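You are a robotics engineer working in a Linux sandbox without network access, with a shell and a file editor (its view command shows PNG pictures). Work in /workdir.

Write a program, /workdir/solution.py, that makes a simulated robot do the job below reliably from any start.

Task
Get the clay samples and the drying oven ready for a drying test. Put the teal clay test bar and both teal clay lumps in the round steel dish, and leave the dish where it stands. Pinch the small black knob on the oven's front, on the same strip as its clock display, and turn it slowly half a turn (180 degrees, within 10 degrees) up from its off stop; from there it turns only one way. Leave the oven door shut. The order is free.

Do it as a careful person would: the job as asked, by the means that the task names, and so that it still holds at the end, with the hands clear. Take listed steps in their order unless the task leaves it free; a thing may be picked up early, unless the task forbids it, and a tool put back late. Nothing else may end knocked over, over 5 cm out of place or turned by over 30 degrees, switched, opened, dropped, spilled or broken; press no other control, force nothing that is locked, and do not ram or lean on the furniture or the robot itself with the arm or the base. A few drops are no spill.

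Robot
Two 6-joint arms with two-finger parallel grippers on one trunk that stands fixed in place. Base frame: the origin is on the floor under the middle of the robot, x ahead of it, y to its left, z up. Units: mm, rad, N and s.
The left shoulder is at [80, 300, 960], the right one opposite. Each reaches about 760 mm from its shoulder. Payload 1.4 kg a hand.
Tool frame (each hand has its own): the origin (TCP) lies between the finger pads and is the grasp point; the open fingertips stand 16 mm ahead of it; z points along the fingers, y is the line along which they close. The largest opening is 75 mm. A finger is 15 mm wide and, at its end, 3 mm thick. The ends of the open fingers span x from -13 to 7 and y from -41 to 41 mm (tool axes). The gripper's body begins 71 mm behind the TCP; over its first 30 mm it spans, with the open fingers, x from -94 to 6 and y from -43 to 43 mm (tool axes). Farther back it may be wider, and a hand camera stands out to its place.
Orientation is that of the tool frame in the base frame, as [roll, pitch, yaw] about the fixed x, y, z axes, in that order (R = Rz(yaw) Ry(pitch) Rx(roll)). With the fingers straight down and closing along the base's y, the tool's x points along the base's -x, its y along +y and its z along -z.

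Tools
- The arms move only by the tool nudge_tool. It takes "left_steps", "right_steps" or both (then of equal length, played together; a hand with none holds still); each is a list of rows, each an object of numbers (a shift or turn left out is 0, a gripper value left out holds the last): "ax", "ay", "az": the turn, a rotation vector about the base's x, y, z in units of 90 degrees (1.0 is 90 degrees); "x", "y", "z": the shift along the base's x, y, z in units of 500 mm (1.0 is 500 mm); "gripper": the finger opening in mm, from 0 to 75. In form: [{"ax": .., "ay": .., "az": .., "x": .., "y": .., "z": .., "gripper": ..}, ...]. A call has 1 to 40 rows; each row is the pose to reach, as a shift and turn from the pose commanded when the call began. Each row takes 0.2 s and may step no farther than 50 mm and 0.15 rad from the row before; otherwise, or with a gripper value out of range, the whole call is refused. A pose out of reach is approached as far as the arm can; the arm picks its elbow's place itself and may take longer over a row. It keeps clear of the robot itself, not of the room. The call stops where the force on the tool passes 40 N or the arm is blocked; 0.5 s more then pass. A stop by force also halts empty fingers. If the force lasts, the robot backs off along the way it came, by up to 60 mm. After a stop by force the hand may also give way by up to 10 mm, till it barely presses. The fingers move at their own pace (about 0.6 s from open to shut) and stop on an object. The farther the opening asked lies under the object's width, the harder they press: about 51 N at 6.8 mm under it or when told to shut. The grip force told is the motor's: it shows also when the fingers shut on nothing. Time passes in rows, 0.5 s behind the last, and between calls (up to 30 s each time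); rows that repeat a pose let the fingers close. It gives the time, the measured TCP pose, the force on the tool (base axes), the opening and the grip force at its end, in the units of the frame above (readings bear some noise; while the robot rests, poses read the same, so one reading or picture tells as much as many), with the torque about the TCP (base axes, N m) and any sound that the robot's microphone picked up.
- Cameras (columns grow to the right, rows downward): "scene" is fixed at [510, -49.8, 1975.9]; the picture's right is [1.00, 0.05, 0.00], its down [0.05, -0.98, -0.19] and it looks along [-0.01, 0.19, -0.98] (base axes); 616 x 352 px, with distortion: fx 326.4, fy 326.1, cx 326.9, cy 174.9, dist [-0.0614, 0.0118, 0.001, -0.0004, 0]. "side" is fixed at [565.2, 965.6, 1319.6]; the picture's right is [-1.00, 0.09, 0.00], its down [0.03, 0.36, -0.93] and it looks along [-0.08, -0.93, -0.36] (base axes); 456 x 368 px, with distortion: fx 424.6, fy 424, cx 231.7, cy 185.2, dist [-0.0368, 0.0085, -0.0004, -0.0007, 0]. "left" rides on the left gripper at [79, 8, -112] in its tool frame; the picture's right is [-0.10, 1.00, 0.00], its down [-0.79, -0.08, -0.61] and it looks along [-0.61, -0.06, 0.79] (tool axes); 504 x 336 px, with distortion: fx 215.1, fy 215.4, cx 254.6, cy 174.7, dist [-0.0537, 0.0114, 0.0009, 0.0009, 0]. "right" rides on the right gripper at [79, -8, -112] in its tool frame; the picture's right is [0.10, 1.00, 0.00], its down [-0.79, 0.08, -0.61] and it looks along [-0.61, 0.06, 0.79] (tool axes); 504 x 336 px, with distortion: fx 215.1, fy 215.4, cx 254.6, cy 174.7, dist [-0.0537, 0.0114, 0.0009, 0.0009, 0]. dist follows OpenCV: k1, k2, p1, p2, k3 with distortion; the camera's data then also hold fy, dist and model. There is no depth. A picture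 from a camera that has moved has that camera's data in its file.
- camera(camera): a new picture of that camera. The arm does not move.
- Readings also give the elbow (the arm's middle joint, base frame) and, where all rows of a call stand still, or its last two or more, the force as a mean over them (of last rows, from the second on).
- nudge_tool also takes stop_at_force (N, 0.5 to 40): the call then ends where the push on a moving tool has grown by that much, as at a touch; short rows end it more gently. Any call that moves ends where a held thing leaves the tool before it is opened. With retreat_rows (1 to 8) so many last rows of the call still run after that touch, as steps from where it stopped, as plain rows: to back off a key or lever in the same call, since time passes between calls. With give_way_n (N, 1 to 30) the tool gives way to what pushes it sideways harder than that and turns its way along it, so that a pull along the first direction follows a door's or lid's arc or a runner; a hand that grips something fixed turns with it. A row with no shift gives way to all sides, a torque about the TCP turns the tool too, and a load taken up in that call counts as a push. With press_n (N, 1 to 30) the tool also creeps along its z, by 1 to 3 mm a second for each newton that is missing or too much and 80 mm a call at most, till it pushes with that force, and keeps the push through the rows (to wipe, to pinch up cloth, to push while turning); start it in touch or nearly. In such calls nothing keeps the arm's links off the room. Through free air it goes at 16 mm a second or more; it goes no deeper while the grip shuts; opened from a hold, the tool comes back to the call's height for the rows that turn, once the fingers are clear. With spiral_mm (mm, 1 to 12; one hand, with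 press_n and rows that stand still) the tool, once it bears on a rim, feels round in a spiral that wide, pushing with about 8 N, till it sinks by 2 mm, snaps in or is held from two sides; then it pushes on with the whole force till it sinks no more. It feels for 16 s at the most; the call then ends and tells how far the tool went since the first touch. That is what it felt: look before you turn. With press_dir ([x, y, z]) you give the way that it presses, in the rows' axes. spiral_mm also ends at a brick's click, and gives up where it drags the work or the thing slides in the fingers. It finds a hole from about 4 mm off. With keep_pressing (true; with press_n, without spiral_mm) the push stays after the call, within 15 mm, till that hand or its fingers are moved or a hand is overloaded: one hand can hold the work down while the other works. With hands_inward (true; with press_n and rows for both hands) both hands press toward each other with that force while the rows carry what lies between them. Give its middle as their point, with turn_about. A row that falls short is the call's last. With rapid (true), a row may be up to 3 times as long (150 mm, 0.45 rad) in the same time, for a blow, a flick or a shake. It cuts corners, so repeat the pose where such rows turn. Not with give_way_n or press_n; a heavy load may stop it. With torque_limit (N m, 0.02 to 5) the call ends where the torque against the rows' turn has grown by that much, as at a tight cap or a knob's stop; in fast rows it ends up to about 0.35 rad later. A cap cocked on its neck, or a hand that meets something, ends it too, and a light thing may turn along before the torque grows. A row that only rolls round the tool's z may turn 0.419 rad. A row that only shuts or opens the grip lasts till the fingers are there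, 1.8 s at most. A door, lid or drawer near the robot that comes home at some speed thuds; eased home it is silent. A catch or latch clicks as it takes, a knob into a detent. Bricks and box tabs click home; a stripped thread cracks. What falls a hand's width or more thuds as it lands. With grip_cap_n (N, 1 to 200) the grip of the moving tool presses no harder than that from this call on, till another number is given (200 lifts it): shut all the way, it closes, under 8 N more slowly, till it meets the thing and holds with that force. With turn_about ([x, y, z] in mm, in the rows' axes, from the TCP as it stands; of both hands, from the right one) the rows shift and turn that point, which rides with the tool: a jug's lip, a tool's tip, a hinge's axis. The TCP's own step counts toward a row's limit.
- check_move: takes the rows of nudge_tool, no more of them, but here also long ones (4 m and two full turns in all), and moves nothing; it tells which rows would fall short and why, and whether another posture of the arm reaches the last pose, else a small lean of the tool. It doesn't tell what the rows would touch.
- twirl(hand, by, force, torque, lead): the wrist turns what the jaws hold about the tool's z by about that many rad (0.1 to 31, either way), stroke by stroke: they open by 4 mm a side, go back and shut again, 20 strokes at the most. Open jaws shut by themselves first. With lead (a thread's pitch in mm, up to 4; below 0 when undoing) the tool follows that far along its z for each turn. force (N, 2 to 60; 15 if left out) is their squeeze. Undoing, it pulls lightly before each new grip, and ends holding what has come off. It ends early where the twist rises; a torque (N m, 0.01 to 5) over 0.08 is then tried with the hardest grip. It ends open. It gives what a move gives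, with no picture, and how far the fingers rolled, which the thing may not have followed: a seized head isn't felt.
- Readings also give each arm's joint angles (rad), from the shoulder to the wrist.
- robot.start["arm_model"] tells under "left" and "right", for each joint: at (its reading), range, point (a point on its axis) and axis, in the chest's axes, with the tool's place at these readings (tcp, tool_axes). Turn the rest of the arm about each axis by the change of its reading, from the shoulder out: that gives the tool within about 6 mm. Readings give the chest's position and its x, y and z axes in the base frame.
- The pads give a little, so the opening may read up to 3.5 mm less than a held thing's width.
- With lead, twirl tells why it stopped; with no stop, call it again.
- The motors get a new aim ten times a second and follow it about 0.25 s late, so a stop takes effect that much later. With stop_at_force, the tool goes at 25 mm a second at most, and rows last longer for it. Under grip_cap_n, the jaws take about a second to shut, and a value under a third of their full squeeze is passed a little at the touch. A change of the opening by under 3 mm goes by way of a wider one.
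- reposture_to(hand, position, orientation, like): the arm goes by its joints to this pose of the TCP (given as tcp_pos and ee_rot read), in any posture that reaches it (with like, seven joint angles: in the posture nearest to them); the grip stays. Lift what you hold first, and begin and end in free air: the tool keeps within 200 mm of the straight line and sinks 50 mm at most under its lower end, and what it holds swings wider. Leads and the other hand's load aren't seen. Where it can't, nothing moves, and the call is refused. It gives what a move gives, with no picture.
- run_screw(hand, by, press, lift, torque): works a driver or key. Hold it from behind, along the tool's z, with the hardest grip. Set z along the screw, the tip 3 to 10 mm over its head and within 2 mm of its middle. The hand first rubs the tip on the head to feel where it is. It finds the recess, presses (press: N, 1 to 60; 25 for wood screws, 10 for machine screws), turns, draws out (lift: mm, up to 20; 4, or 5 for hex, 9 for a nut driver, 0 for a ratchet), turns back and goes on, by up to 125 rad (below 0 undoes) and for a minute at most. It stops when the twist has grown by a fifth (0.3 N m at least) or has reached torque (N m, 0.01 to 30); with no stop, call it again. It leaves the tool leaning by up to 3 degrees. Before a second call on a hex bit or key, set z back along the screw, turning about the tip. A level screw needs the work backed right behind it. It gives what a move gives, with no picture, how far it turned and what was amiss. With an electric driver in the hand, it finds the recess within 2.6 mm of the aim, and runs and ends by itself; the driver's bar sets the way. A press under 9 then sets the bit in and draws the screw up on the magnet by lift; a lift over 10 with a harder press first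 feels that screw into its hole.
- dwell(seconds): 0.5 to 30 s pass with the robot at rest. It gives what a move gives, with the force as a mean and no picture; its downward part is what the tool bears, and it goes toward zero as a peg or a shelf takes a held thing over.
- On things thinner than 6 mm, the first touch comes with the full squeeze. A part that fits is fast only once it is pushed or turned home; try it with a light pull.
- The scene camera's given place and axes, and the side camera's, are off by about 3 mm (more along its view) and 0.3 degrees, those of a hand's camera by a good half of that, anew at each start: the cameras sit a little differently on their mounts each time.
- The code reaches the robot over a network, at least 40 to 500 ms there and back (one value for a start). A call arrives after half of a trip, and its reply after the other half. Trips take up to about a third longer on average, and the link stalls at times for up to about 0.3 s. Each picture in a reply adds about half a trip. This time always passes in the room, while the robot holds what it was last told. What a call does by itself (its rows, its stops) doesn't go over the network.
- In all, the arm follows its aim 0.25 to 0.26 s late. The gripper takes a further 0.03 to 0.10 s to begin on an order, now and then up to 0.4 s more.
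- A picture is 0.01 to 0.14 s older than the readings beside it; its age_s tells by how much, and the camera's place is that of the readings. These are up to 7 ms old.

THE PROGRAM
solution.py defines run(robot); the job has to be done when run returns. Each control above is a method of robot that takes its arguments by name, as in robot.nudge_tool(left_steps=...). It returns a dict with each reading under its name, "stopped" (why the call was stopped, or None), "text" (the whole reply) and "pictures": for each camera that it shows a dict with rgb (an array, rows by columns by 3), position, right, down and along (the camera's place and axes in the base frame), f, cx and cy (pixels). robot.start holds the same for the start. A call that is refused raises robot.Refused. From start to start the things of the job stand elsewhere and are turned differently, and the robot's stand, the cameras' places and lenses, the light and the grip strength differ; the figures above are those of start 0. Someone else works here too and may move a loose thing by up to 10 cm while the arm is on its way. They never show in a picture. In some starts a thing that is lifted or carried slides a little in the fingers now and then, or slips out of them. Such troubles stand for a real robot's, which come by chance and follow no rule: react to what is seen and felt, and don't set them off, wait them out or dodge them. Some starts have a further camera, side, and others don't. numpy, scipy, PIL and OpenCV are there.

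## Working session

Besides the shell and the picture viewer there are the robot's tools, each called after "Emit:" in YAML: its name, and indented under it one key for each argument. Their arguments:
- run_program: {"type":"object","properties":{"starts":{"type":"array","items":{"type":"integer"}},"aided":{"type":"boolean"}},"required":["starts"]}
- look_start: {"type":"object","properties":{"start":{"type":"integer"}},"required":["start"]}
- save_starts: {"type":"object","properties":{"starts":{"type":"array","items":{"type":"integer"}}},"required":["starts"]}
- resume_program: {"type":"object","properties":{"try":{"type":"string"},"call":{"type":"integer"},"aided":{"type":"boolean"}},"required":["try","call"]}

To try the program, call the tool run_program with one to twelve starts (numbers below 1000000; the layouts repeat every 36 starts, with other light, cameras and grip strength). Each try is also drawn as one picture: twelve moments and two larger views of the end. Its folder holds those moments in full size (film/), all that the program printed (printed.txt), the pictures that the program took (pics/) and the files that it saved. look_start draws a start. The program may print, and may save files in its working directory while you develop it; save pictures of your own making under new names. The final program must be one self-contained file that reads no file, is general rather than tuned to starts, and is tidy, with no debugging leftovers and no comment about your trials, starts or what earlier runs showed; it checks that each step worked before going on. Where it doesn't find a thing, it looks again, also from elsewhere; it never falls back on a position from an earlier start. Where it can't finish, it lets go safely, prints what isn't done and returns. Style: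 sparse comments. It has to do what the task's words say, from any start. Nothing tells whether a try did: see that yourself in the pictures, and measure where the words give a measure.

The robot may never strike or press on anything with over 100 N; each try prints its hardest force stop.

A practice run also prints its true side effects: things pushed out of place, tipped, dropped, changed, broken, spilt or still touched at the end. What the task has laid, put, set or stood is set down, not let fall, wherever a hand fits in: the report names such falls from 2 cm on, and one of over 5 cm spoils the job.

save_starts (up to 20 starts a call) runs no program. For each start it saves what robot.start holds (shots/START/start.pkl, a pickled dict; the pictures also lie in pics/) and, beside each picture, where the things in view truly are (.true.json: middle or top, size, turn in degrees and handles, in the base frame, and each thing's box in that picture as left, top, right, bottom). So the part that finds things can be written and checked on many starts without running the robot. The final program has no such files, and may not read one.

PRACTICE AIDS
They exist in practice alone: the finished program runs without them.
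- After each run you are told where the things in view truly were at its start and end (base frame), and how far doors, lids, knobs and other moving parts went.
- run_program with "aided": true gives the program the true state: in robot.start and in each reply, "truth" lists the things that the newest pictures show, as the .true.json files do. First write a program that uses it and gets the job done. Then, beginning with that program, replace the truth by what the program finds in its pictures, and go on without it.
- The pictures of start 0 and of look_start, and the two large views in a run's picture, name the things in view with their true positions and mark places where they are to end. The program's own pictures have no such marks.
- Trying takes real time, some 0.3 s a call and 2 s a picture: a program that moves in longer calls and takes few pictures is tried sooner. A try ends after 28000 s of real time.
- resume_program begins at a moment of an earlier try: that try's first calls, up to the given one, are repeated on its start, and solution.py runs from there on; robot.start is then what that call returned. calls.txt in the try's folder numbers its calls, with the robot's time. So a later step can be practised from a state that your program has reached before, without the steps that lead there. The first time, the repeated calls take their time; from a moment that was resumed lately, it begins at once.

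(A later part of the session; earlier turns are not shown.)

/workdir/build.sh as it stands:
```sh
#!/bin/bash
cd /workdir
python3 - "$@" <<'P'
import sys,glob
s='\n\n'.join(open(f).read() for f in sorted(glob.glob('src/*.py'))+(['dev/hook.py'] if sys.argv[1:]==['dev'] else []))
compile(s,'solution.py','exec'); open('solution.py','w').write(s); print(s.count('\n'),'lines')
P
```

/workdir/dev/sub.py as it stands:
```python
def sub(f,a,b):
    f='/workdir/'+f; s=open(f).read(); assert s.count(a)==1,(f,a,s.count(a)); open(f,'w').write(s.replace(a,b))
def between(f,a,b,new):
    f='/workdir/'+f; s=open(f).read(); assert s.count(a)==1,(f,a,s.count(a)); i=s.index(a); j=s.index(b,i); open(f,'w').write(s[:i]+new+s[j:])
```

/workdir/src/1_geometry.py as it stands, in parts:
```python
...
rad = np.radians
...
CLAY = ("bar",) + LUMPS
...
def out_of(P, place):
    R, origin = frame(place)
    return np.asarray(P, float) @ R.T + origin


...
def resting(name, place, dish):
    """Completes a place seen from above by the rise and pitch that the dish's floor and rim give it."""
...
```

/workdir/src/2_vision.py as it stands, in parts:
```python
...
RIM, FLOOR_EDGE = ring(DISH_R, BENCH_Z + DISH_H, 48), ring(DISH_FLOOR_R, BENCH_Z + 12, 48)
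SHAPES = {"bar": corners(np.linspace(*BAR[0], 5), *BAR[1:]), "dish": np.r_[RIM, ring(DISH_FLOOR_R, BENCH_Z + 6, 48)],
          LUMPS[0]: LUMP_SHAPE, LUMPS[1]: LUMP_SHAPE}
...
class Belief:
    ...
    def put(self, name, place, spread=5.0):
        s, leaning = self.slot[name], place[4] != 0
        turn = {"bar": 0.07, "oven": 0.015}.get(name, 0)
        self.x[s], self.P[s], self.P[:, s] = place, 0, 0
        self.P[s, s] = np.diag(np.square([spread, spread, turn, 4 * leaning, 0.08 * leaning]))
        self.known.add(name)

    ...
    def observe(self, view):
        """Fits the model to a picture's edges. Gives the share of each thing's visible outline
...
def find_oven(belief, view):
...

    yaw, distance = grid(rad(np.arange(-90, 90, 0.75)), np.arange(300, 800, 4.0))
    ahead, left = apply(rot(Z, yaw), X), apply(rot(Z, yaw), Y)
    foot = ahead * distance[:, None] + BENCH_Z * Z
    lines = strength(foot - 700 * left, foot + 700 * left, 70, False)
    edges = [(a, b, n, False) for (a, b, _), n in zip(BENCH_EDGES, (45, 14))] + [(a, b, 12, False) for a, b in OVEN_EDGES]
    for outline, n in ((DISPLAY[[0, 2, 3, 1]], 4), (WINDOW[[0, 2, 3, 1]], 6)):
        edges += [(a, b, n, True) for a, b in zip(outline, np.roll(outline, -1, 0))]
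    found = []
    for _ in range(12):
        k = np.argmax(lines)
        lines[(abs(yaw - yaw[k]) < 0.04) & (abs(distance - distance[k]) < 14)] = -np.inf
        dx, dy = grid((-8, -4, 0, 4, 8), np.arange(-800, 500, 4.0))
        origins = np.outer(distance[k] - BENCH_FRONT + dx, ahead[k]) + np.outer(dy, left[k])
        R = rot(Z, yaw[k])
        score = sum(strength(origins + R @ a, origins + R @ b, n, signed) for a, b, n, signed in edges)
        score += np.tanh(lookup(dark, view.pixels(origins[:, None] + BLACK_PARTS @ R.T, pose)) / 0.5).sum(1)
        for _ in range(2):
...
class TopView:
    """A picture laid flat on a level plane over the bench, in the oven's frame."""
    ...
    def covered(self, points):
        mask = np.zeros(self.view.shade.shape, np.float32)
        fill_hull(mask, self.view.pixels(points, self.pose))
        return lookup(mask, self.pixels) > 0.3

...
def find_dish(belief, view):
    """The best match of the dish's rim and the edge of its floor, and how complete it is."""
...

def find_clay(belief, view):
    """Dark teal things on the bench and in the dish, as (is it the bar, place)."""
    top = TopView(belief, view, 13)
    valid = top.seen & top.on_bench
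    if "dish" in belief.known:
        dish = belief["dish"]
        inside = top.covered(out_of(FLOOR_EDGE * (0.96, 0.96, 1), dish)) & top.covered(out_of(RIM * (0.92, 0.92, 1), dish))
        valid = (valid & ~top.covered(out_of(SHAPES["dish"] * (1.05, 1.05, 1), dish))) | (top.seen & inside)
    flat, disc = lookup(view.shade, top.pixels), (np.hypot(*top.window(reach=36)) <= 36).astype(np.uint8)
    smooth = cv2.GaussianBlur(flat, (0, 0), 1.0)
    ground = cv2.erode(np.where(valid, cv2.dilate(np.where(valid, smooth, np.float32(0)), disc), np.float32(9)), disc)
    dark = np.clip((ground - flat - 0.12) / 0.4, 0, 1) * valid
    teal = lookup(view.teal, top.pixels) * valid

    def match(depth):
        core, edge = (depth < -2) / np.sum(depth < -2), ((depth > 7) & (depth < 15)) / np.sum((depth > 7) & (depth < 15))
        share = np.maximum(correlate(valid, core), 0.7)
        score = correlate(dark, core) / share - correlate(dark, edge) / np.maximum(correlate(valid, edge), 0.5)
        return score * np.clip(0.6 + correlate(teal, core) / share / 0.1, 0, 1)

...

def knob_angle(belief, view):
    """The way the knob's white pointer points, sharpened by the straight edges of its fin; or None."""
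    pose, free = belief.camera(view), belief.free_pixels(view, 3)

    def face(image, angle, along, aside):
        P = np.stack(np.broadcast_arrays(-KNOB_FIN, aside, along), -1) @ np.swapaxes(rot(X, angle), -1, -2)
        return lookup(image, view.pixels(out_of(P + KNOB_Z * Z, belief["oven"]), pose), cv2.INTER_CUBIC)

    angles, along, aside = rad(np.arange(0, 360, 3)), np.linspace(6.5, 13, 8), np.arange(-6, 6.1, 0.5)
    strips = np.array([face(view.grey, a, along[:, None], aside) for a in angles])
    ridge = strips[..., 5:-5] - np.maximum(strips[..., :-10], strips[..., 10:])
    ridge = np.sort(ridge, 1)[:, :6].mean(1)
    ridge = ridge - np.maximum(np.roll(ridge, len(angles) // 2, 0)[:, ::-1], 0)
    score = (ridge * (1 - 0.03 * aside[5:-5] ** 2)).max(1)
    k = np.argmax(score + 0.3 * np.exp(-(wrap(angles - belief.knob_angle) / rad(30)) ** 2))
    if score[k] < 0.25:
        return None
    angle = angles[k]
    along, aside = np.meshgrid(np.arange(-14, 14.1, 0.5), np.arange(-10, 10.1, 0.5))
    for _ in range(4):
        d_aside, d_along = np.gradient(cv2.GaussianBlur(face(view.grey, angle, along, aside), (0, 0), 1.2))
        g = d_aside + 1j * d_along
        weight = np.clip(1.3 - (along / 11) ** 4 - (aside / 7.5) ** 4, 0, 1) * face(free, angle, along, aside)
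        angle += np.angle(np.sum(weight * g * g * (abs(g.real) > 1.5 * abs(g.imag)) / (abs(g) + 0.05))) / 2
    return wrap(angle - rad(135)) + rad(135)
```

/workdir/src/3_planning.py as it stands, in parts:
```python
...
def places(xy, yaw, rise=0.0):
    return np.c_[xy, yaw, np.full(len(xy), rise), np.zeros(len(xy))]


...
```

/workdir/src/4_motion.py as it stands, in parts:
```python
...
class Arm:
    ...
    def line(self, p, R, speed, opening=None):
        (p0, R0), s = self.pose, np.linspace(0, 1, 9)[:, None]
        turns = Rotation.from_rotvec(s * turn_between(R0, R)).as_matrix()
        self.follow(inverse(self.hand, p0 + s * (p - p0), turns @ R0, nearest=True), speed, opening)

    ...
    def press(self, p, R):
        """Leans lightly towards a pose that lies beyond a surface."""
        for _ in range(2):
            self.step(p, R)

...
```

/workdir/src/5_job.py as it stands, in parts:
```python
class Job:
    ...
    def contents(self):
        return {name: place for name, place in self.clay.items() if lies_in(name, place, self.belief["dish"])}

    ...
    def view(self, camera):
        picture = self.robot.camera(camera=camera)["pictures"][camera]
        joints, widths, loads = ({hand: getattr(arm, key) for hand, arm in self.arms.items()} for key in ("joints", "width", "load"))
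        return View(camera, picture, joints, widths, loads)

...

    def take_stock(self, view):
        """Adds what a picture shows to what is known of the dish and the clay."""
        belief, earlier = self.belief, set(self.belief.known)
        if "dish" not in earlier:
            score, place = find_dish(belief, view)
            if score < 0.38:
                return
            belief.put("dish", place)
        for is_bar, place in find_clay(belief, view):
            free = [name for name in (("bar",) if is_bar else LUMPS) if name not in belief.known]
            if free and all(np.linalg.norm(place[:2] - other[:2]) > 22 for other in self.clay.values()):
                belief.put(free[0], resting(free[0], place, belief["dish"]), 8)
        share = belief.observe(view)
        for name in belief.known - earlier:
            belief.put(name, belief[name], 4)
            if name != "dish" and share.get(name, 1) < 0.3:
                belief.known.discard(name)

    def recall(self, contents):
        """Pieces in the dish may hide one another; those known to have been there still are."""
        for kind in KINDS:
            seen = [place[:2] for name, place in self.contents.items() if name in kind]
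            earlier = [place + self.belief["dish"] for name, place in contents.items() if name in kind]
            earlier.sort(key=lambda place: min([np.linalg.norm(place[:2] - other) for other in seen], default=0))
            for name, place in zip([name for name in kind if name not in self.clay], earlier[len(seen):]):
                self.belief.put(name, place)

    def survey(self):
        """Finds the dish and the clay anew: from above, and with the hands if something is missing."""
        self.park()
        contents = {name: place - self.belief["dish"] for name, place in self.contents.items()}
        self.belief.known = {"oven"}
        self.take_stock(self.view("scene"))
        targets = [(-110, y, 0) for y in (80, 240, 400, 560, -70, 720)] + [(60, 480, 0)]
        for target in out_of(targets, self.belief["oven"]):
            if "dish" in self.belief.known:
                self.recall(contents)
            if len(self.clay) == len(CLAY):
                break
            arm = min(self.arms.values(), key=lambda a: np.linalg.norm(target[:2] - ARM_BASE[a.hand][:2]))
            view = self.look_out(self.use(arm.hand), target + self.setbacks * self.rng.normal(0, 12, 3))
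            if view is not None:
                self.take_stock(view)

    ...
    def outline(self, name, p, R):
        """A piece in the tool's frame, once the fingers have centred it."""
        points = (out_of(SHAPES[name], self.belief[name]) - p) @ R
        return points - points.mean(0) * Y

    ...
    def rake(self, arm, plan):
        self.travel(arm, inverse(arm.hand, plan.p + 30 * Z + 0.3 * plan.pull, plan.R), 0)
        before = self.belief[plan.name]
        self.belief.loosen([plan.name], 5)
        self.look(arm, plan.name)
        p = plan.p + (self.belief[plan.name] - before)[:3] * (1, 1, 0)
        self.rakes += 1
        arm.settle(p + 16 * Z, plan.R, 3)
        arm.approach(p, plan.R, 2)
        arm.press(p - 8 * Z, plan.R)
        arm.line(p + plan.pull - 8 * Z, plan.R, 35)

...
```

View /workdir/view/m.png

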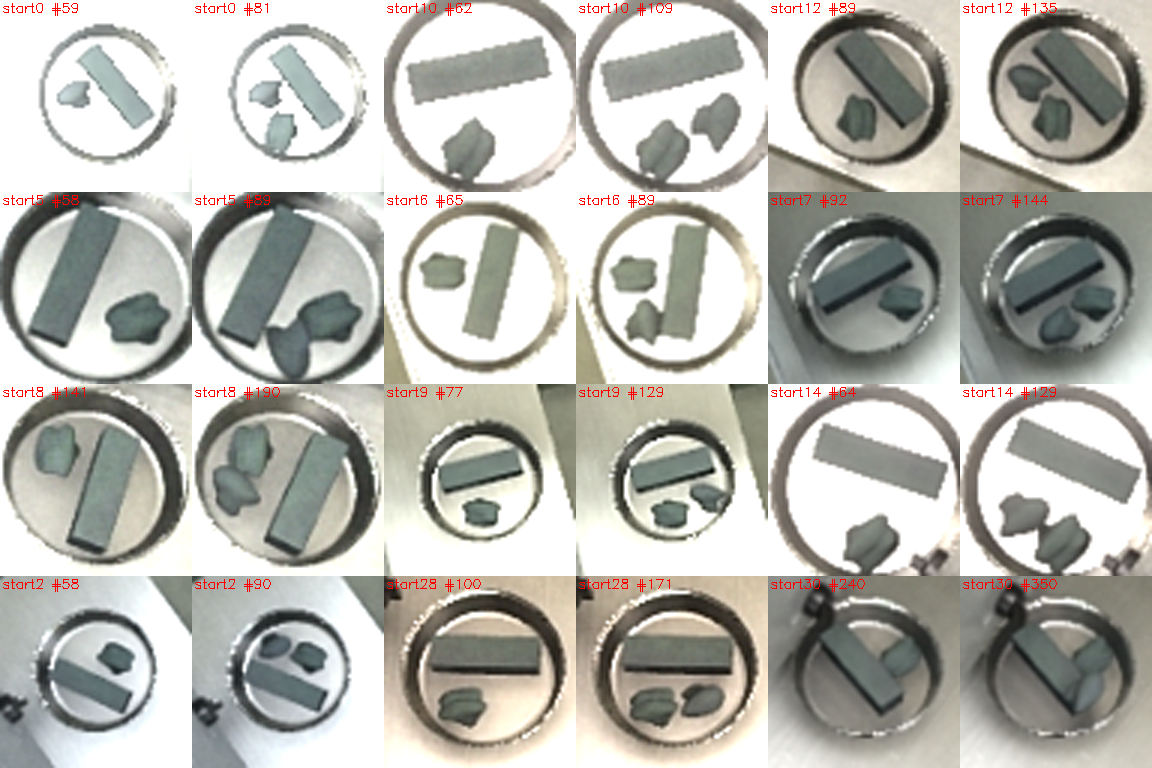

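```bash
cd /workdir && python3 - <<'E'
import sys; sys.path.insert(0,'dev')
from sub import *
between('src/5_job.py','    def take_stock(self, view):','    def recall(self','''    def verify(self, view, places, spread, least):
        """Takes up those of the places at which a picture shows enough of the thing's outline."""
        for name, place in places.items():
            self.belief.put(name, place, spread)
        share = self.belief.observe(view)
        for name in places:
            self.belief.put(name, self.belief[name], 4)
            if share.get(name, 0.5) < least:
                self.belief.known.discard(name)

    def take_stock(self, view, contents):
        """Adds what a picture shows to what is known; contents says how the dish was last filled."""
        if "dish" not in self.belief.known:
            score, dish = find_dish(self.belief, view)
            if score < 0.38:
                return
            self.belief.put("dish", dish)
            self.verify(view, {name: place + dish for name, place in contents.items()}, 6, 0.55)
        self.verify(view, find_clay(self.belief, view), 8, 0.35)
        self.belief.put("dish", self.belief["dish"], 4)
        self.recall(contents)

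''')
sub('src/5_job.py','self.take_stock(self.view("scene"))','self.take_stock(self.view("scene"), contents)')
sub('src/5_job.py','self.take_stock(view)','self.take_stock(view, contents)')
sub('src/5_job.py','''            if "dish" in self.belief.known:
                self.recall(contents)
''','')
between('src/2_vision.py','def find_clay(','    flat, disc =','''def find_clay(belief, view):
    """Places of the dark teal pieces, on the bench or in the dish, that are not known yet."""
    top, dish = TopView(belief, view, 13), belief["dish"]
    inside = top.covered(out_of(FLOOR_EDGE * (0.96, 0.96, 1), dish)) & top.covered(out_of(RIM * (0.92, 0.92, 1), dish))
    valid = top.seen & (inside | (top.on_bench & ~top.covered(out_of(SHAPES["dish"] * (1.05, 1.05, 1), dish))))
''')
between('src/2_vision.py','''    found = []
    yaws = rad(np.arange(0, 180''','def knob_angle','''    found = {}
    for name in sorted(CLAY, key=lambda name: name not in belief.known):
        place = belief[name]
        if name not in belief.known:
            yaws = rad(np.arange(0, 180, 7.5)) if name == "bar" else [0.0]
            scores = np.array([match(np.maximum(abs(x) - 50, abs(y) - 15) if name == "bar" else np.hypot(x, y) - 18)
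                               for x, y in map(top.window, yaws)])
            if scores.max() < 0.62:
                continue
            k, index = divmod(np.argmax(scores), dark.size)
            place = found[name] = resting(name, top.place(index, yaws[k] + top.oven[2]), dish)
        valid = valid & ~top.covered(out_of(SHAPES[name] * (1.1, 1.18, 1), place))
        dark = dark * valid
    return found


''')
sub('src/5_job.py','''        arm.press(p - 8 * Z, plan.R)
        arm.line(p + plan.pull - 8 * Z, plan.R, 35)''','''        arm.line(p - 25 * Z, plan.R, 35)
        arm.line(p + plan.pull - 25 * Z, plan.R, 35)''')
E
sed -n '/^def find_clay/,/^def knob_angle/p' src/2_vision.py; cat dev/t_det.py; ./build.sh dev
```

```text
def find_clay(belief, view):
    """Places of the dark teal pieces, on the bench or in the dish, that are not known yet."""
    top, dish = TopView(belief, view, 13), belief["dish"]
    inside = top.covered(out_of(FLOOR_EDGE * (0.96, 0.96, 1), dish)) & top.covered(out_of(RIM * (0.92, 0.92, 1), dish))
    valid = top.seen & (inside | (top.on_bench & ~top.covered(out_of(SHAPES["dish"] * (1.05, 1.05, 1), dish))))
    flat, disc = lookup(view.shade, top.pixels), (np.hypot(*top.window(reach=36)) <= 36).astype(np.uint8)
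    smooth = cv2.GaussianBlur(flat, (0, 0), 1.0)
    ground = cv2.erode(np.where(valid, cv2.dilate(np.where(valid, smooth, np.float32(0)), disc), np.float32(9)), disc)
    dark = np.clip((ground - flat - 0.12) / 0.4, 0, 1) * valid
    teal = lookup(view.teal, top.pixels) * valid

    def match(depth):
        core, edge = (depth < -2) / np.sum(depth < -2), ((depth > 7) & (depth < 15)) / np.sum((depth > 7) & (depth < 15))
        share = np.maximum(correlate(valid, core), 0.7)
        score = correlate(dark, core) / share - correlate(dark, edge) / np.maximum(correlate(valid, edge), 0.5)
        return score * np.clip(0.6 + correlate(teal, core) / share / 0.1, 0, 1)

    found = {}
    for name in sorted(CLAY, key=lambda name: name not in belief.known):
        place = belief[name]
        if name not in belief.known:
            yaws = rad(np.arange(0, 180, 7.5)) if name == "bar" else [0.0]
            scores = np.array([match(np.maximum(abs(x) - 50, abs(y) - 15) if name == "bar" else np.hypot(x, y) - 18)
                               for x, y in map(top.window, yaws)])
            if scores.max() < 0.62:
                continue
            k, index = divmod(np.argmax(scores), dark.size)
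            place = found[name] = resting(name, top.place(index, yaws[k] + top.oven[2]), dish)
        valid = valid & ~top.covered(out_of(SHAPES[name] * (1.1, 1.18, 1), place))
        dark = dark * valid
    return found


def knob_angle(belief, view):
from common import *
import time
ims=[]
for s in (list(map(int,sys.argv[1:])) or ALL):
    d,T=shot(s); W=truth_places(T); b=Belief(); v=mkview('scene',d['pictures']['scene'],d); t=time.time()
    b.put('oven',W['oven'],6); b.observe(v)
    sc,p=find_dish(b,v); out='%3d dish %.2f %4.1f'%(s,sc,np.linalg.norm((p-W['dish'])[:2]) if 'dish' in W else -1)
    b.put('dish',p)
    F,dark,valid=find_clay(b,v)
    for sc,bar,p in F:
        e=[np.linalg.norm((p-W[n])[:2]) for n in (('bar',) if bar else LUMPS) if n in W]
        out+=' | %s %.2f %5.1f'%('B' if bar else 'L',sc,min(e+[999]))
    print(out,len(W),'%.1fs'%(time.time()-t))
    ims.append((valid*200*(1-dark)+30*(~valid)).astype(np.uint8)[...,None].repeat(3,2))
cv2.imwrite('../view/a.png',mont(ims[:12],6))
1578 lines
```

Emit:
run_program:
  starts: [30]
  aided: true

```text
start 30: the program ran to its end; ended at 946 s after 514 calls; force stops 0; side effects: none; picture: runs/015_start30/film.png
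truly, at the start (base frame, mm): clay test bar middle [735.0, 87.0, 912.0], turned 87.0 degrees; steel parts dish middle [689.0, -224.0, 921.0], turned -168.0 degrees; clay lump middle [661.0, 87.0, 909.0], turned -123.0 degrees; clay lump middle [675.0, 246.0, 910.0], turned 148.0 degrees; drying oven heat dial middle [754.0, -240.0, 972.0], turned to 0.0 degrees (shut 0.0, open 270.0)
truly, at the end (base frame, mm): clay test bar middle [697.0, -212.0, 926.0], turned 164.0 degrees; steel parts dish middle [689.0, -224.0, 921.0], turned -168.0 degrees; clay lump middle [155.0, 49.0, 59.0], turned 142.0 degrees; clay lump middle [658.0, -252.0, 924.0], turned -99.0 degrees; drying oven heat dial middle [754.0, -240.0, 972.0], turned to 180.1 degrees (shut 0.0, open 270.0)
truly, parts that move: drying oven heat dial turns from 0 (shut) to 270 (open) degrees: 0 at the start, 0 to 181.6 on the way, 180.1 at the end; bench scale tare button slides from 0 (shut) to 2 (open) mm: -0 at the start, -0 to -0 on the way, -0 at the end; drying oven door turns from 0 (shut) to 110 (open) degrees: 0 at the start, 0 to 0 on the way, 0 at the end
```

```bash
cd /workdir && grep  "TRUE\|rake(\|Setback\|^#.*pick\|^#.*set_down\|Not done" runs/015_start30/trace.txt | cut -c1-200 | head -60
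```

```text
      TRUE bar[735.0, 87.0, 912.0, 87.0, 0] dish[689.0, -224.0, 921.0, -168.0, 0] lump0[661.0, 87.0, 909.0, -123.0, 22] lump1[675.0, 246.0, 910.0, 148.0, 26]
#8 t17 rake(left Rake(10.6 bar left [738.   62.8 931.2] z[ 6.3 -5.3 -5.7] pull[-32.5  56.3   0. ]))
      TRUE bar[728.0, 94.0, 912.0, 84.0, 0] dish[689.0, -224.0, 921.0, -168.0, 0] lump0[661.0, 87.0, 909.0, -123.0, 22] lump1[675.0, 246.0, 910.0, 148.0, 26]
#23 t48 rake(left Rake(11.2 bar left [739.3 136.3 932.3] z[ 7.7  0.  -6.4] pull[-65.  -0.   0.]))
      TRUE bar[694.0, 94.0, 912.0, 115.0, 0] dish[689.0, -224.0, 921.0, -168.0, 0] lump0[659.0, 87.0, 909.0, -124.0, 22] lump1[675.0, 246.0, 910.0, 148.0, 26]
#36 t80 pick(left T(-11.3 bar left t55 l10 s-37 o56 h294 [648.9 -60.7  -0.3   0.    0. ]))
      TRUE bar[670.0, 122.0, 958.0, 115.0, 7] dish[689.0, -224.0, 921.0, -168.0, 0] lump0[655.0, 82.0, 909.0, -118.0, 22] lump1[675.0, 246.0, 910.0, 148.0, 26]
#50 t104 set_down(left T(-11.3 bar left t55 l10 s-37 o56 h294 [648.9 -60.7  -0.3   0.    0. ]))
      TRUE bar[647.0, -62.0, 915.0, 164.0, 10] dish[689.0, -224.0, 921.0, -168.0, 0] lump0[655.0, 82.0, 909.0, -118.0, 22] lump1[675.0, 246.0, 910.0, 148.0, 26]
      TRUE bar[646.0, -64.0, 912.0, 164.0, 0] dish[689.0, -224.0, 921.0, -168.0, 0] lump0[655.0, 82.0, 909.0, -118.0, 22] lump1[675.0, 246.0, 910.0, 148.0, 26]
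#69 t137 pick(right T(15.2 bar right t51 l0 s0 o56 h344 None))
      TRUE bar[617.0, -57.0, 966.0, 164.0, 2] dish[689.0, -224.0, 921.0, -168.0, 0] lump0[655.0, 82.0, 909.0, -118.0, 22] lump1[675.0, 246.0, 910.0, 148.0, 26]
#83 t157 set_down(right T(15.2 bar right t51 l0 s0 o56 h344 None))
      TRUE bar[697.0, -212.0, 927.0, 164.0, 0] dish[689.0, -224.0, 921.0, -168.0, 0] lump0[655.0, 82.0, 909.0, -118.0, 22] lump1[675.0, 246.0, 910.0, 148.0, 26]
      TRUE bar[697.0, -212.0, 926.0, 164.0, 0] dish[689.0, -224.0, 921.0, -168.0, 0] lump0[655.0, 82.0, 909.0, -118.0, 22] lump1[675.0, 246.0, 910.0, 148.0, 26]
#101 t182 pick(left T(-2.4 second lump left t45 l0 s-2 o70 h0 [619.6  19.4   0.    0.    0. ]))
      TRUE bar[697.0, -212.0, 926.0, 164.0, 0] dish[689.0, -224.0, 921.0, -168.0, 0] lump0[655.0, 82.0, 909.0, -118.0, 22] lump1[676.0, 243.0, 962.0, 148.0, 27]
#115 t204 set_down(left T(-2.4 second lump left t45 l0 s-2 o70 h0 [619.6  19.4   0.    0.    0. ]))
      TRUE bar[697.0, -212.0, 926.0, 164.0, 0] dish[689.0, -224.0, 921.0, -168.0, 0] lump0[655.0, 82.0, 909.0, -118.0, 22] lump1[616.0, 20.0, 911.0, 149.0, 27]
      TRUE bar[697.0, -212.0, 926.0, 164.0, 0] dish[689.0, -224.0, 921.0, -168.0, 0] lump0[655.0, 82.0, 909.0, -118.0, 22] lump1[616.0, 20.0, 910.0, 149.0, 26]
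#130 t227 pick(right T(8.5 second lump right t51 l0 s-2 o70 h30 None))
      TRUE bar[697.0, -212.0, 926.0, 164.0, 0] dish[689.0, -224.0, 921.0, -168.0, 0] lump0[655.0, 82.0, 909.0, -118.0, 22] lump1[618.0, 21.0, 965.0, 150.0, 27]
#145 t251 set_down(right T(8.5 second lump right t51 l0 s-2 o70 h30 None))
Setback: the right hand has lost its load.
      TRUE bar[697.0, -212.0, 926.0, 164.0, 0] dish[689.0, -224.0, 921.0, -168.0, 0] lump0[655.0, 82.0, 909.0, -118.0, 22] lump1[601.0, -166.0, 910.0, -121.0, 26]
#149 t259 pick(right T(8.1 second lump right t45 l0 s-2 o70 h-15 None))
      TRUE bar[697.0, -212.0, 926.0, 164.0, 0] dish[689.0, -224.0, 921.0, -168.0, 0] lump0[655.0, 82.0, 909.0, -118.0, 22] lump1[596.0, -163.0, 965.0, -144.0, 26]
#164 t284 set_down(right T(8.1 second lump right t45 l0 s-2 o70 h-15 None))
      TRUE bar[697.0, -212.0, 926.0, 164.0, 0] dish[689.0, -224.0, 921.0, -168.0, 0] lump0[655.0, 82.0, 909.0, -118.0, 22] lump1[659.0, -252.0, 924.0, -99.0, 25]
      TRUE bar[697.0, -212.0, 926.0, 164.0, 0] dish[689.0, -224.0, 921.0, -168.0, 0] lump0[655.0, 82.0, 909.0, -118.0, 22] lump1[658.0, -252.0, 924.0, -99.0, 26]
#178 t305 pick(left T(-3.6 first lump left t45 l0 s-2 o70 h-15 [619.8  19.4  -0.3   0.    0. ]))
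      TRUE bar[697.0, -212.0, 926.0, 164.0, 0] dish[689.0, -224.0, 921.0, -168.0, 0] lump0[653.0, 81.0, 969.0, -119.0, 23] lump1[658.0, -252.0, 924.0, -99.0, 26]
#196 t332 set_down(left T(-3.6 first lump left t45 l0 s-2 o70 h-15 [619.8  19.4  -0.3   0.    0. ]))
Setback: the left hand has lost its load.
      TRUE bar[697.0, -212.0, 926.0, 164.0, 0] dish[689.0, -224.0, 921.0, -168.0, 0] lump0[155.0, 49.0, 59.0, 142.0, 142] lump1[658.0, -252.0, 924.0, -99.0, 26]
Setback: the dish or some of the clay was not found.
      TRUE bar[697.0, -212.0, 926.0, 164.0, 0] dish[689.0, -224.0, 921.0, -168.0, 0] lump0[155.0, 49.0, 59.0, 142.0, 142] lump1[658.0, -252.0, 924.0, -99.0, 26]
Setback: the dish or some of the clay was not found.
      TRUE bar[697.0, -212.0, 926.0, 164.0, 0] dish[689.0, -224.0, 921.0, -168.0, 0] lump0[155.0, 49.0, 59.0, 142.0, 142] lump1[658.0, -252.0, 924.0, -99.0, 26]
Setback: the dish or some of the clay was not found.
      TRUE bar[697.0, -212.0, 926.0, 164.0, 0] dish[689.0, -224.0, 921.0, -168.0, 0] lump0[155.0, 49.0, 59.0, 142.0, 142] lump1[658.0, -252.0, 924.0, -99.0, 26]
Setback: the dish or some of the clay was not found.
      TRUE bar[697.0, -212.0, 926.0, 164.0, 0] dish[689.0, -224.0, 921.0, -168.0, 0] lump0[155.0, 49.0, 59.0, 142.0, 142] lump1[658.0, -252.0, 924.0, -99.0, 26]
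Setback: the dish or some of the clay was not found.
      TRUE bar[697.0, -212.0, 926.0, 164.0, 0] dish[689.0, -224.0, 921.0, -168.0, 0] lump0[155.0, 49.0, 59.0, 142.0, 142] lump1[658.0, -252.0, 924.0, -99.0, 26]
Setback: the dish or some of the clay was not found.
      TRUE bar[697.0, -212.0, 926.0, 164.0, 0] dish[689.0, -224.0, 921.0, -168.0, 0] lump0[155.0, 49.0, 59.0, 142.0, 142] lump1[658.0, -252.0, 924.0, -99.0, 26]
Setback: the dish or some of the clay was not found.
      TRUE bar[697.0, -212.0, 926.0, 164.0, 0] dish[689.0, -224.0, 921.0, -168.0, 0] lump0[155.0, 49.0, 59.0, 142.0, 142] lump1[658.0, -252.0, 924.0, -99.0, 26]
Setback: the dish or some of the clay was not found.
      TRUE bar[697.0, -212.0, 926.0, 164.0, 0] dish[689.0, -224.0, 921.0, -168.0, 0] lump0[155.0, 49.0, 59.0, 142.0, 142] lump1[658.0, -252.0, 924.0, -99.0, 26]
Setback: the dish or some of the clay was not found.
      TRUE bar[697.0, -212.0, 926.0, 164.0, 0] dish[689.0, -224.0, 921.0, -168.0, 0] lump0[155.0, 49.0, 59.0, 142.0, 142] lump1[658.0, -252.0, 924.0, -99.0, 26]
Setback: the dish or some of the clay was not found.
      TRUE bar[697.0, -212.0, 926.0, 164.0, 0] dish[689.0, -224.0, 921.0, -168.0, 0] lump0[155.0, 49.0, 59.0, 142.0, 142] lump1[658.0, -252.0, 924.0, -99.0, 26]
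Setback: the dish or some of the clay was not found.
      TRUE bar[697.0, -212.0, 926.0, 164.0, 0] dish[689.0, -224.0, 921.0, -168.0, 0] lump0[155.0, 49.0, 59.0, 142.0, 142] lump1[658.0, -252.0, 924.0, -99.0, 26]
Setback: the dish or some of the clay was not found.
      TRUE bar[697.0, -212.0, 926.0, 164.0, 0] dish[689.0, -224.0, 921.0, -168.0, 0] lump0[155.0, 49.0, 59.0, 142.0, 142] lump1[658.0, -252.0, 924.0, -99.0, 26]
Setback: the dish or some of the clay was not found.
```

```bash
cd /workdir && sed -n '/^#130 t227 pick/,/^#149 /p;/^#178 t305 pick/,/survey()/p' runs/015_start30/trace.txt | cut -c1-170; grep -n "thud\|sound" runs/015_start30/calls.txt | head
```

```text
#130 t227 pick(right T(8.5 second lump right t51 l0 s-2 o70 h30 None))
      #131 t233 r rows 15 tcp [577.5  -0.  978.1] F [-7.6 -5.5 -1.7] w 70.5 0.1  
   #132 observe(view:right) -> {dish:1.00 firs:1.00 oven:0.93 seco:0.90} off [-0.9  1.4 -2.7  3.8  1.8 -0.2] tcp [-0.5 -4.8 -5.6]
      #133 t234 r rows 2 tcp [583.4   4.2 981.2] F [-6.5 -4.8 -2. ] w 70.5 0.0  
      #134 t236 r rows 5 tcp [598.7  12.9 955.1] F [-12.4  -7.3  -2.4] w 70.5 0.1  
      #135 t237 r rows 2 tcp [602.   16.7 948.8] F [-6.2 -3.7  0.2] w 70.5 0.0  
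      #136 t238 r rows 2 tcp [607.   17.5 939.8] F [-0.3  0.3 -0.3] w 70.5 0.1  
      #137 t239 r rows 2 tcp [609.4  20.7 933.8] F [-7.  -4.6 -1.1] w 70.5 0.0  
      #138 t240 r rows 2 tcp [613.7  23.6 926.8] F [-10.7  -6.1  -1.3] w 70.5 0.0  
      #139 t241 r rows 2 tcp [615.8  21.4 924.6] F [6.8 4.  1.7] w 70.5 0.0  
      #140 t243 r rows 3 tcp [614.2  21.3 925.1] F [ 5.4  3.5 -1.5] w 70.5 0.0  
   #140 approach([612.5  16.9 917.5] arr 2.00) -> 1.84 err [ 0.9 -0.3  1.4] sag [-0.  -0.1 -0.1  0.  -0.1  0. ]
      #141 t244 r rows 3 tcp [614.1  22.9 923.5] F [0.  0.6 2.4] w 70.4 0.0  
      #142 t245 r rows 2 tcp [615.2  21.6 923.2] F [2.3 1.6 4. ] w 70.4 0.0  
      #143 t248 r rows 4 tcp [615.4  22.3 923.1] F [0.6 0.1 1.9] w 41.6 27.8  
      #144 t249 r rows 4 tcp [615.2  21.5 936.9] F [-0.3  0.8 -2. ] w 41.5 27.2  
         held lump [ 1.6  1.9 -9.6] tilt 27
      #145 t251 r rows 6 tcp [616.8  23.1 978.4] F [-9.2 -4.8 -3.4] w 41.5 27.2  
         held lump [ 4.3  1.7 -7.7] tilt 27
   #145 pick(right T(8.5 second lump right t51 l0 s-2 o70 h30 None)) -> None {bar:[ 697.6 -213.4  -15.8   11.8    1.4] dish:[ 690.2 -224.2    0.    -2.5    2.8] firs:[653
      TRUE bar[697.0, -212.0, 926.0, 164.0, 0] dish[689.0, -224.0, 921.0, -168.0, 0] lump0[655.0, 82.0, 909.0, -118.0, 22] lump1[618.0, 21.0, 965.0, 150.0, 27]
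#145 t251 set_down(right T(8.5 second lump right t51 l0 s-2 o70 h30 None))
      #146 t253 r rows 16 tcp [633.  -76.8 978.7] F [-10.6  -5.1  -4. ] w 24.8 0.2 stopped in row 8 (right hand): the held thing left the tool; the commanded pose is now 
#146 t253 let_go(right)
      #147 t256 r rows 4 tcp [633.  -76.  979.8] F [ 0.3  0.  -0.5] w 35.2 0.1  
Setback: the right hand has lost its load.
#147 t256 survey()
      #148 t259 r rows 14 tcp [ 393.7 -295.7 1059.3] F [ 2.  -1.1  0. ] w 35.2 0.0  
   #149 find_dish( view:scene) -> [0.54 [ 691.7 -225.4    0.     0.     0. ]] 
   #149 observe(view:scene) -> {bar:0.91 dish:0.78 oven:1.00} 
   #149 find_clay( view:scene) -> {firs:[653.6  82.6   0.    0.    0. ] seco:[ 603.7 -165.4    0.     0.     0. ]} 
   #149 observe(view:scene) -> {bar:0.91 dish:0.78 firs:1.00 oven:1.00 seco:1.00} 
   #149 survey() -> None {bar:[ 697.7 -213.2  -15.6   12.7   -0. ] dish:[ 690.3 -225.8    0.    -0.    -0. ] firs:[654.1  81.6   0.    0.    0. ] oven:[ 764.8 -240.7    0
      TRUE bar[697.0, -212.0, 926.0, 164.0, 0] dish[689.0, -224.0, 921.0, -168.0, 0] lump0[655.0, 82.0, 909.0, -118.0, 22] lump1[601.0, -166.0, 910.0, -121.0, 26]
#149 t259 pick(right T(8.1 second lump right t45 l0 s-2 o70 h-15 None))
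#178 t305 pick(left T(-3.6 first lump left t45 l0 s-2 o70 h-15 [619.8  19.4  -0.3   0.    0. ]))
      #179 t309 l rows 14 tcp [616.2  91.4 979.1] F [-6.6  3.7 -1.7] w 69.8 0.2  
   #180 observe(view:left) -> {bar:0.65 dish:0.82 firs:1.00 oven:0.96} off [ 0.5  1.5 -2.5  3.  -0.3 -3.3] tcp [-1.5  2.5 -5.1]
      #181 t311 l rows 2 tcp [614.3  90.3 979. ] F [ 6.7 -3.2  1.7] w 69.8 0.0  
      #182 t312 l rows 2 tcp [612.3  91.  979.4] F [ 6.5 -2.9  1.5] w 69.8 0.1  
      #183 t314 l rows 5 tcp [625.8  87.  951.1] F [ 2.5 -1.9  1.7] w 69.8 0.0  
      #184 t315 l rows 3 tcp [629.6  85.5 937. ] F [-12.6   5.6  -2.9] w 69.8 0.0  
      #185 t316 l rows 3 tcp [631.4  85.6 938.4] F [ 3.  -2.1  0.4] w 69.8 0.0  
      #186 t318 l rows 3 tcp [643.1  81.6 943. ] F [ 4.6 -1.8  2.3] w 69.8 0.0  
      #187 t319 l rows 3 tcp [636.1  85.6 933.3] F [ 7.7 -4.5  1.7] w 69.8 0.0  
      #188 t320 l rows 3 tcp [644.9  81.  930.3] F [-13.7   5.3  -2.7] w 69.8 0.0  
      #189 t321 l rows 2 tcp [644.6  82.6 922.2] F [-6.5  2.  -0.5] w 69.8 0.0  
      #190 t323 l rows 3 tcp [642.6  83.3 922.8] F [ 6.5 -3.4  0.5] w 69.8 0.0  
      #191 t324 l rows 2 tcp [641.6  81.5 922.6] F [-2.1  1.1 -1.8] w 69.8 0.0  
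   #191 approach([641.9  85.2 918.3] arr 2.00) -> 2.79 err [-1.5 -0.9 -1.9] sag [ 0.1 -0.5  0.5 -0.7 -0.2  0.2]
      #192 t325 l rows 3 tcp [643.   82.4 921.5] F [ 3.9 -0.7  4.2] w 69.8 0.0  
      #193 t326 l rows 2 tcp [643.2  82.4 921.3] F [ 3.1 -2.2  5. ] w 69.8 0.1  
      #194 t329 l rows 4 tcp [646.8  81.3 921.2] F [-6.1  1.8 -0.6] w 44.4 29.7  
      #195 t331 l rows 4 tcp [647.6  81.9 937.9] F [-14.3   5.1  -4. ] w 44.4 28.9  
         held lump [13.1 -2.5 -6.7] tilt 23
      #196 t332 l rows 6 tcp [643.1  83.7 981.5] F [-8.9  2.4 -2.5] w 44.4 29.3  
         held lump [13.2 -2.8 -6.9] tilt 23
   #196 pick(left T(-3.6 first lump left t45 l0 s-2 o70 h-15 [619.8  19.4  -0.3   0.    0. ])) -> None {bar:[ 698.1 -213.2  -17.    11.2    6.8] dish:[ 690.5 -227.2    0.
      TRUE bar[697.0, -212.0, 926.0, 164.0, 0] dish[689.0, -224.0, 921.0, -168.0, 0] lump0[653.0, 81.0, 969.0, -119.0, 23] lump1[658.0, -252.0, 924.0, -99.0, 26]
#196 t332 set_down(left T(-3.6 first lump left t45 l0 s-2 o70 h-15 [619.8  19.4  -0.3   0.    0. ]))
      #197 t334 l rows 7 tcp [595.2  38.8 988.8] F [-12.1   7.4  -5.2] w 27.8 0.0 stopped in row 7 (left hand): the held thing left the tool; the commanded pose is now th
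#197 t334 let_go(left)
      #198 t336 l rows 4 tcp [596.1  38.8 990.8] F [0.  0.3 1.2] w 37.8 0.0  
Setback: the left hand has lost its load.
#198 t336 survey()
```

```bash
cd /workdir && cat > dev/t_slips.py <<'E'
import pickle,os,sys,numpy as np
np.set_printoptions(precision=0,suppress=True,linewidth=200)
for run in sorted(os.listdir('/workdir/runs')):
    if run<(sys.argv[1] if len(sys.argv)>1 else '010') or not os.path.exists(f'/workdir/runs/{run}/log.pkl'): continue
    L=pickle.load(open(f'/workdir/runs/{run}/log.pkl','rb')); carried=0; n=0
    if len(L[0])<3: continue
    for i,(name,kw,rd) in enumerate(L):
        if name!='nudge_tool': continue
        h='left' if 'left_steps' in kw else 'right'
        if rd['stopped'] and 'left the tool' in rd['stopped']:
            prev=[r for _,_,r in L[:i] if h+'_tcp_pos' in r][-1]; p0=np.array(prev[h+'_tcp_pos']); p=np.array(rd[h+'_tcp_pos'])
            t0=[t for t in prev.get('truth') or [] if 'clay' in t['name']]
            if not t0: print(run,i,'no truth',p0,p); continue
            t=min(t0,key=lambda t:np.linalg.norm(t['centre']-p0)); others=[tuple(o['centre']) for o in t0 if o is not t]
            after=[[o for o in r.get('truth') or [] if o['name']==t['name'] and tuple(o['centre']) not in others] for _,_,r in L[i:i+6]]
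            print(run,'#%d'%i,t['name'][5:],'w %.0f F %.0f'%(prev[h+'_gripper_width'],prev[h+'_finger_force']),'from',p0,'to',p,rd['stopped'][8:17],'/',len(kw[h+'_steps']),'thing',t['centre'],'->',[a[0]['centre'] for a in after if a][:1],[a[0]['centre'] for a in after if a][-1:], 'w',rd[h+'_gripper_width'])
E
python3 dev/t_slips.py
```

```text
010_start3 #15 test bar w 30 F 53 from [583. 105. 915.] to [551.  91. 964.] in row 8  / 8 thing [584.0, 103.0, 913.0] -> [[566.0, 99.0, 912.0]] [[566.0, 99.0, 912.0]] w 0.0
010_start3 #33 test bar w 30 F 52 from [565.  97. 915.] to [533.  84. 967.] in row 8  / 8 thing [564.0, 101.0, 913.0] -> [[545.0, 89.0, 912.0]] [[545.0, 89.0, 912.0]] w 0.0
012_start0 #55 lump w 19 F 51 from [591.   1. 975.] to [592.   1. 972.] in row 4  / 4 thing [583.0, 7.0, 956.0] -> [[592.0, 10.0, 924.0]] [[592.0, 10.0, 924.0]] w 0.0
012_start9 #19 test bar w 29 F 56 from [537.  50. 922.] to [522.  53. 986.] in row 8  / 8 thing [541.0, 47.0, 912.0] -> [[533.0, 44.0, 912.0]] [[533.0, 44.0, 912.0]] w 0.0
014_start28 #72 lump w 70 F 0 from [521. -83. 919.] to [526. -79. 920.] in row 1  / 4 thing [532.0, -82.0, 909.0] -> [[556.0, -66.0, 909.0]] [[558.0, -62.0, 909.0]] w 26.2
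015_start30 #146 lump w 42 F 27 from [617.  23. 978.] to [633. -77. 979.] in row 8  / 16 thing [618.0, 21.0, 965.0] -> [[602.0, -165.0, 910.0]] [[601.0, -166.0, 910.0]] w 24.8
015_start30 #197 lump w 44 F 29 from [643.  84. 982.] to [595.  39. 989.] in row 7  / 7 thing [653.0, 81.0, 969.0] -> [[352.0, 92.0, 82.0]] [[155.0, 49.0, 59.0]] w 27.8
```

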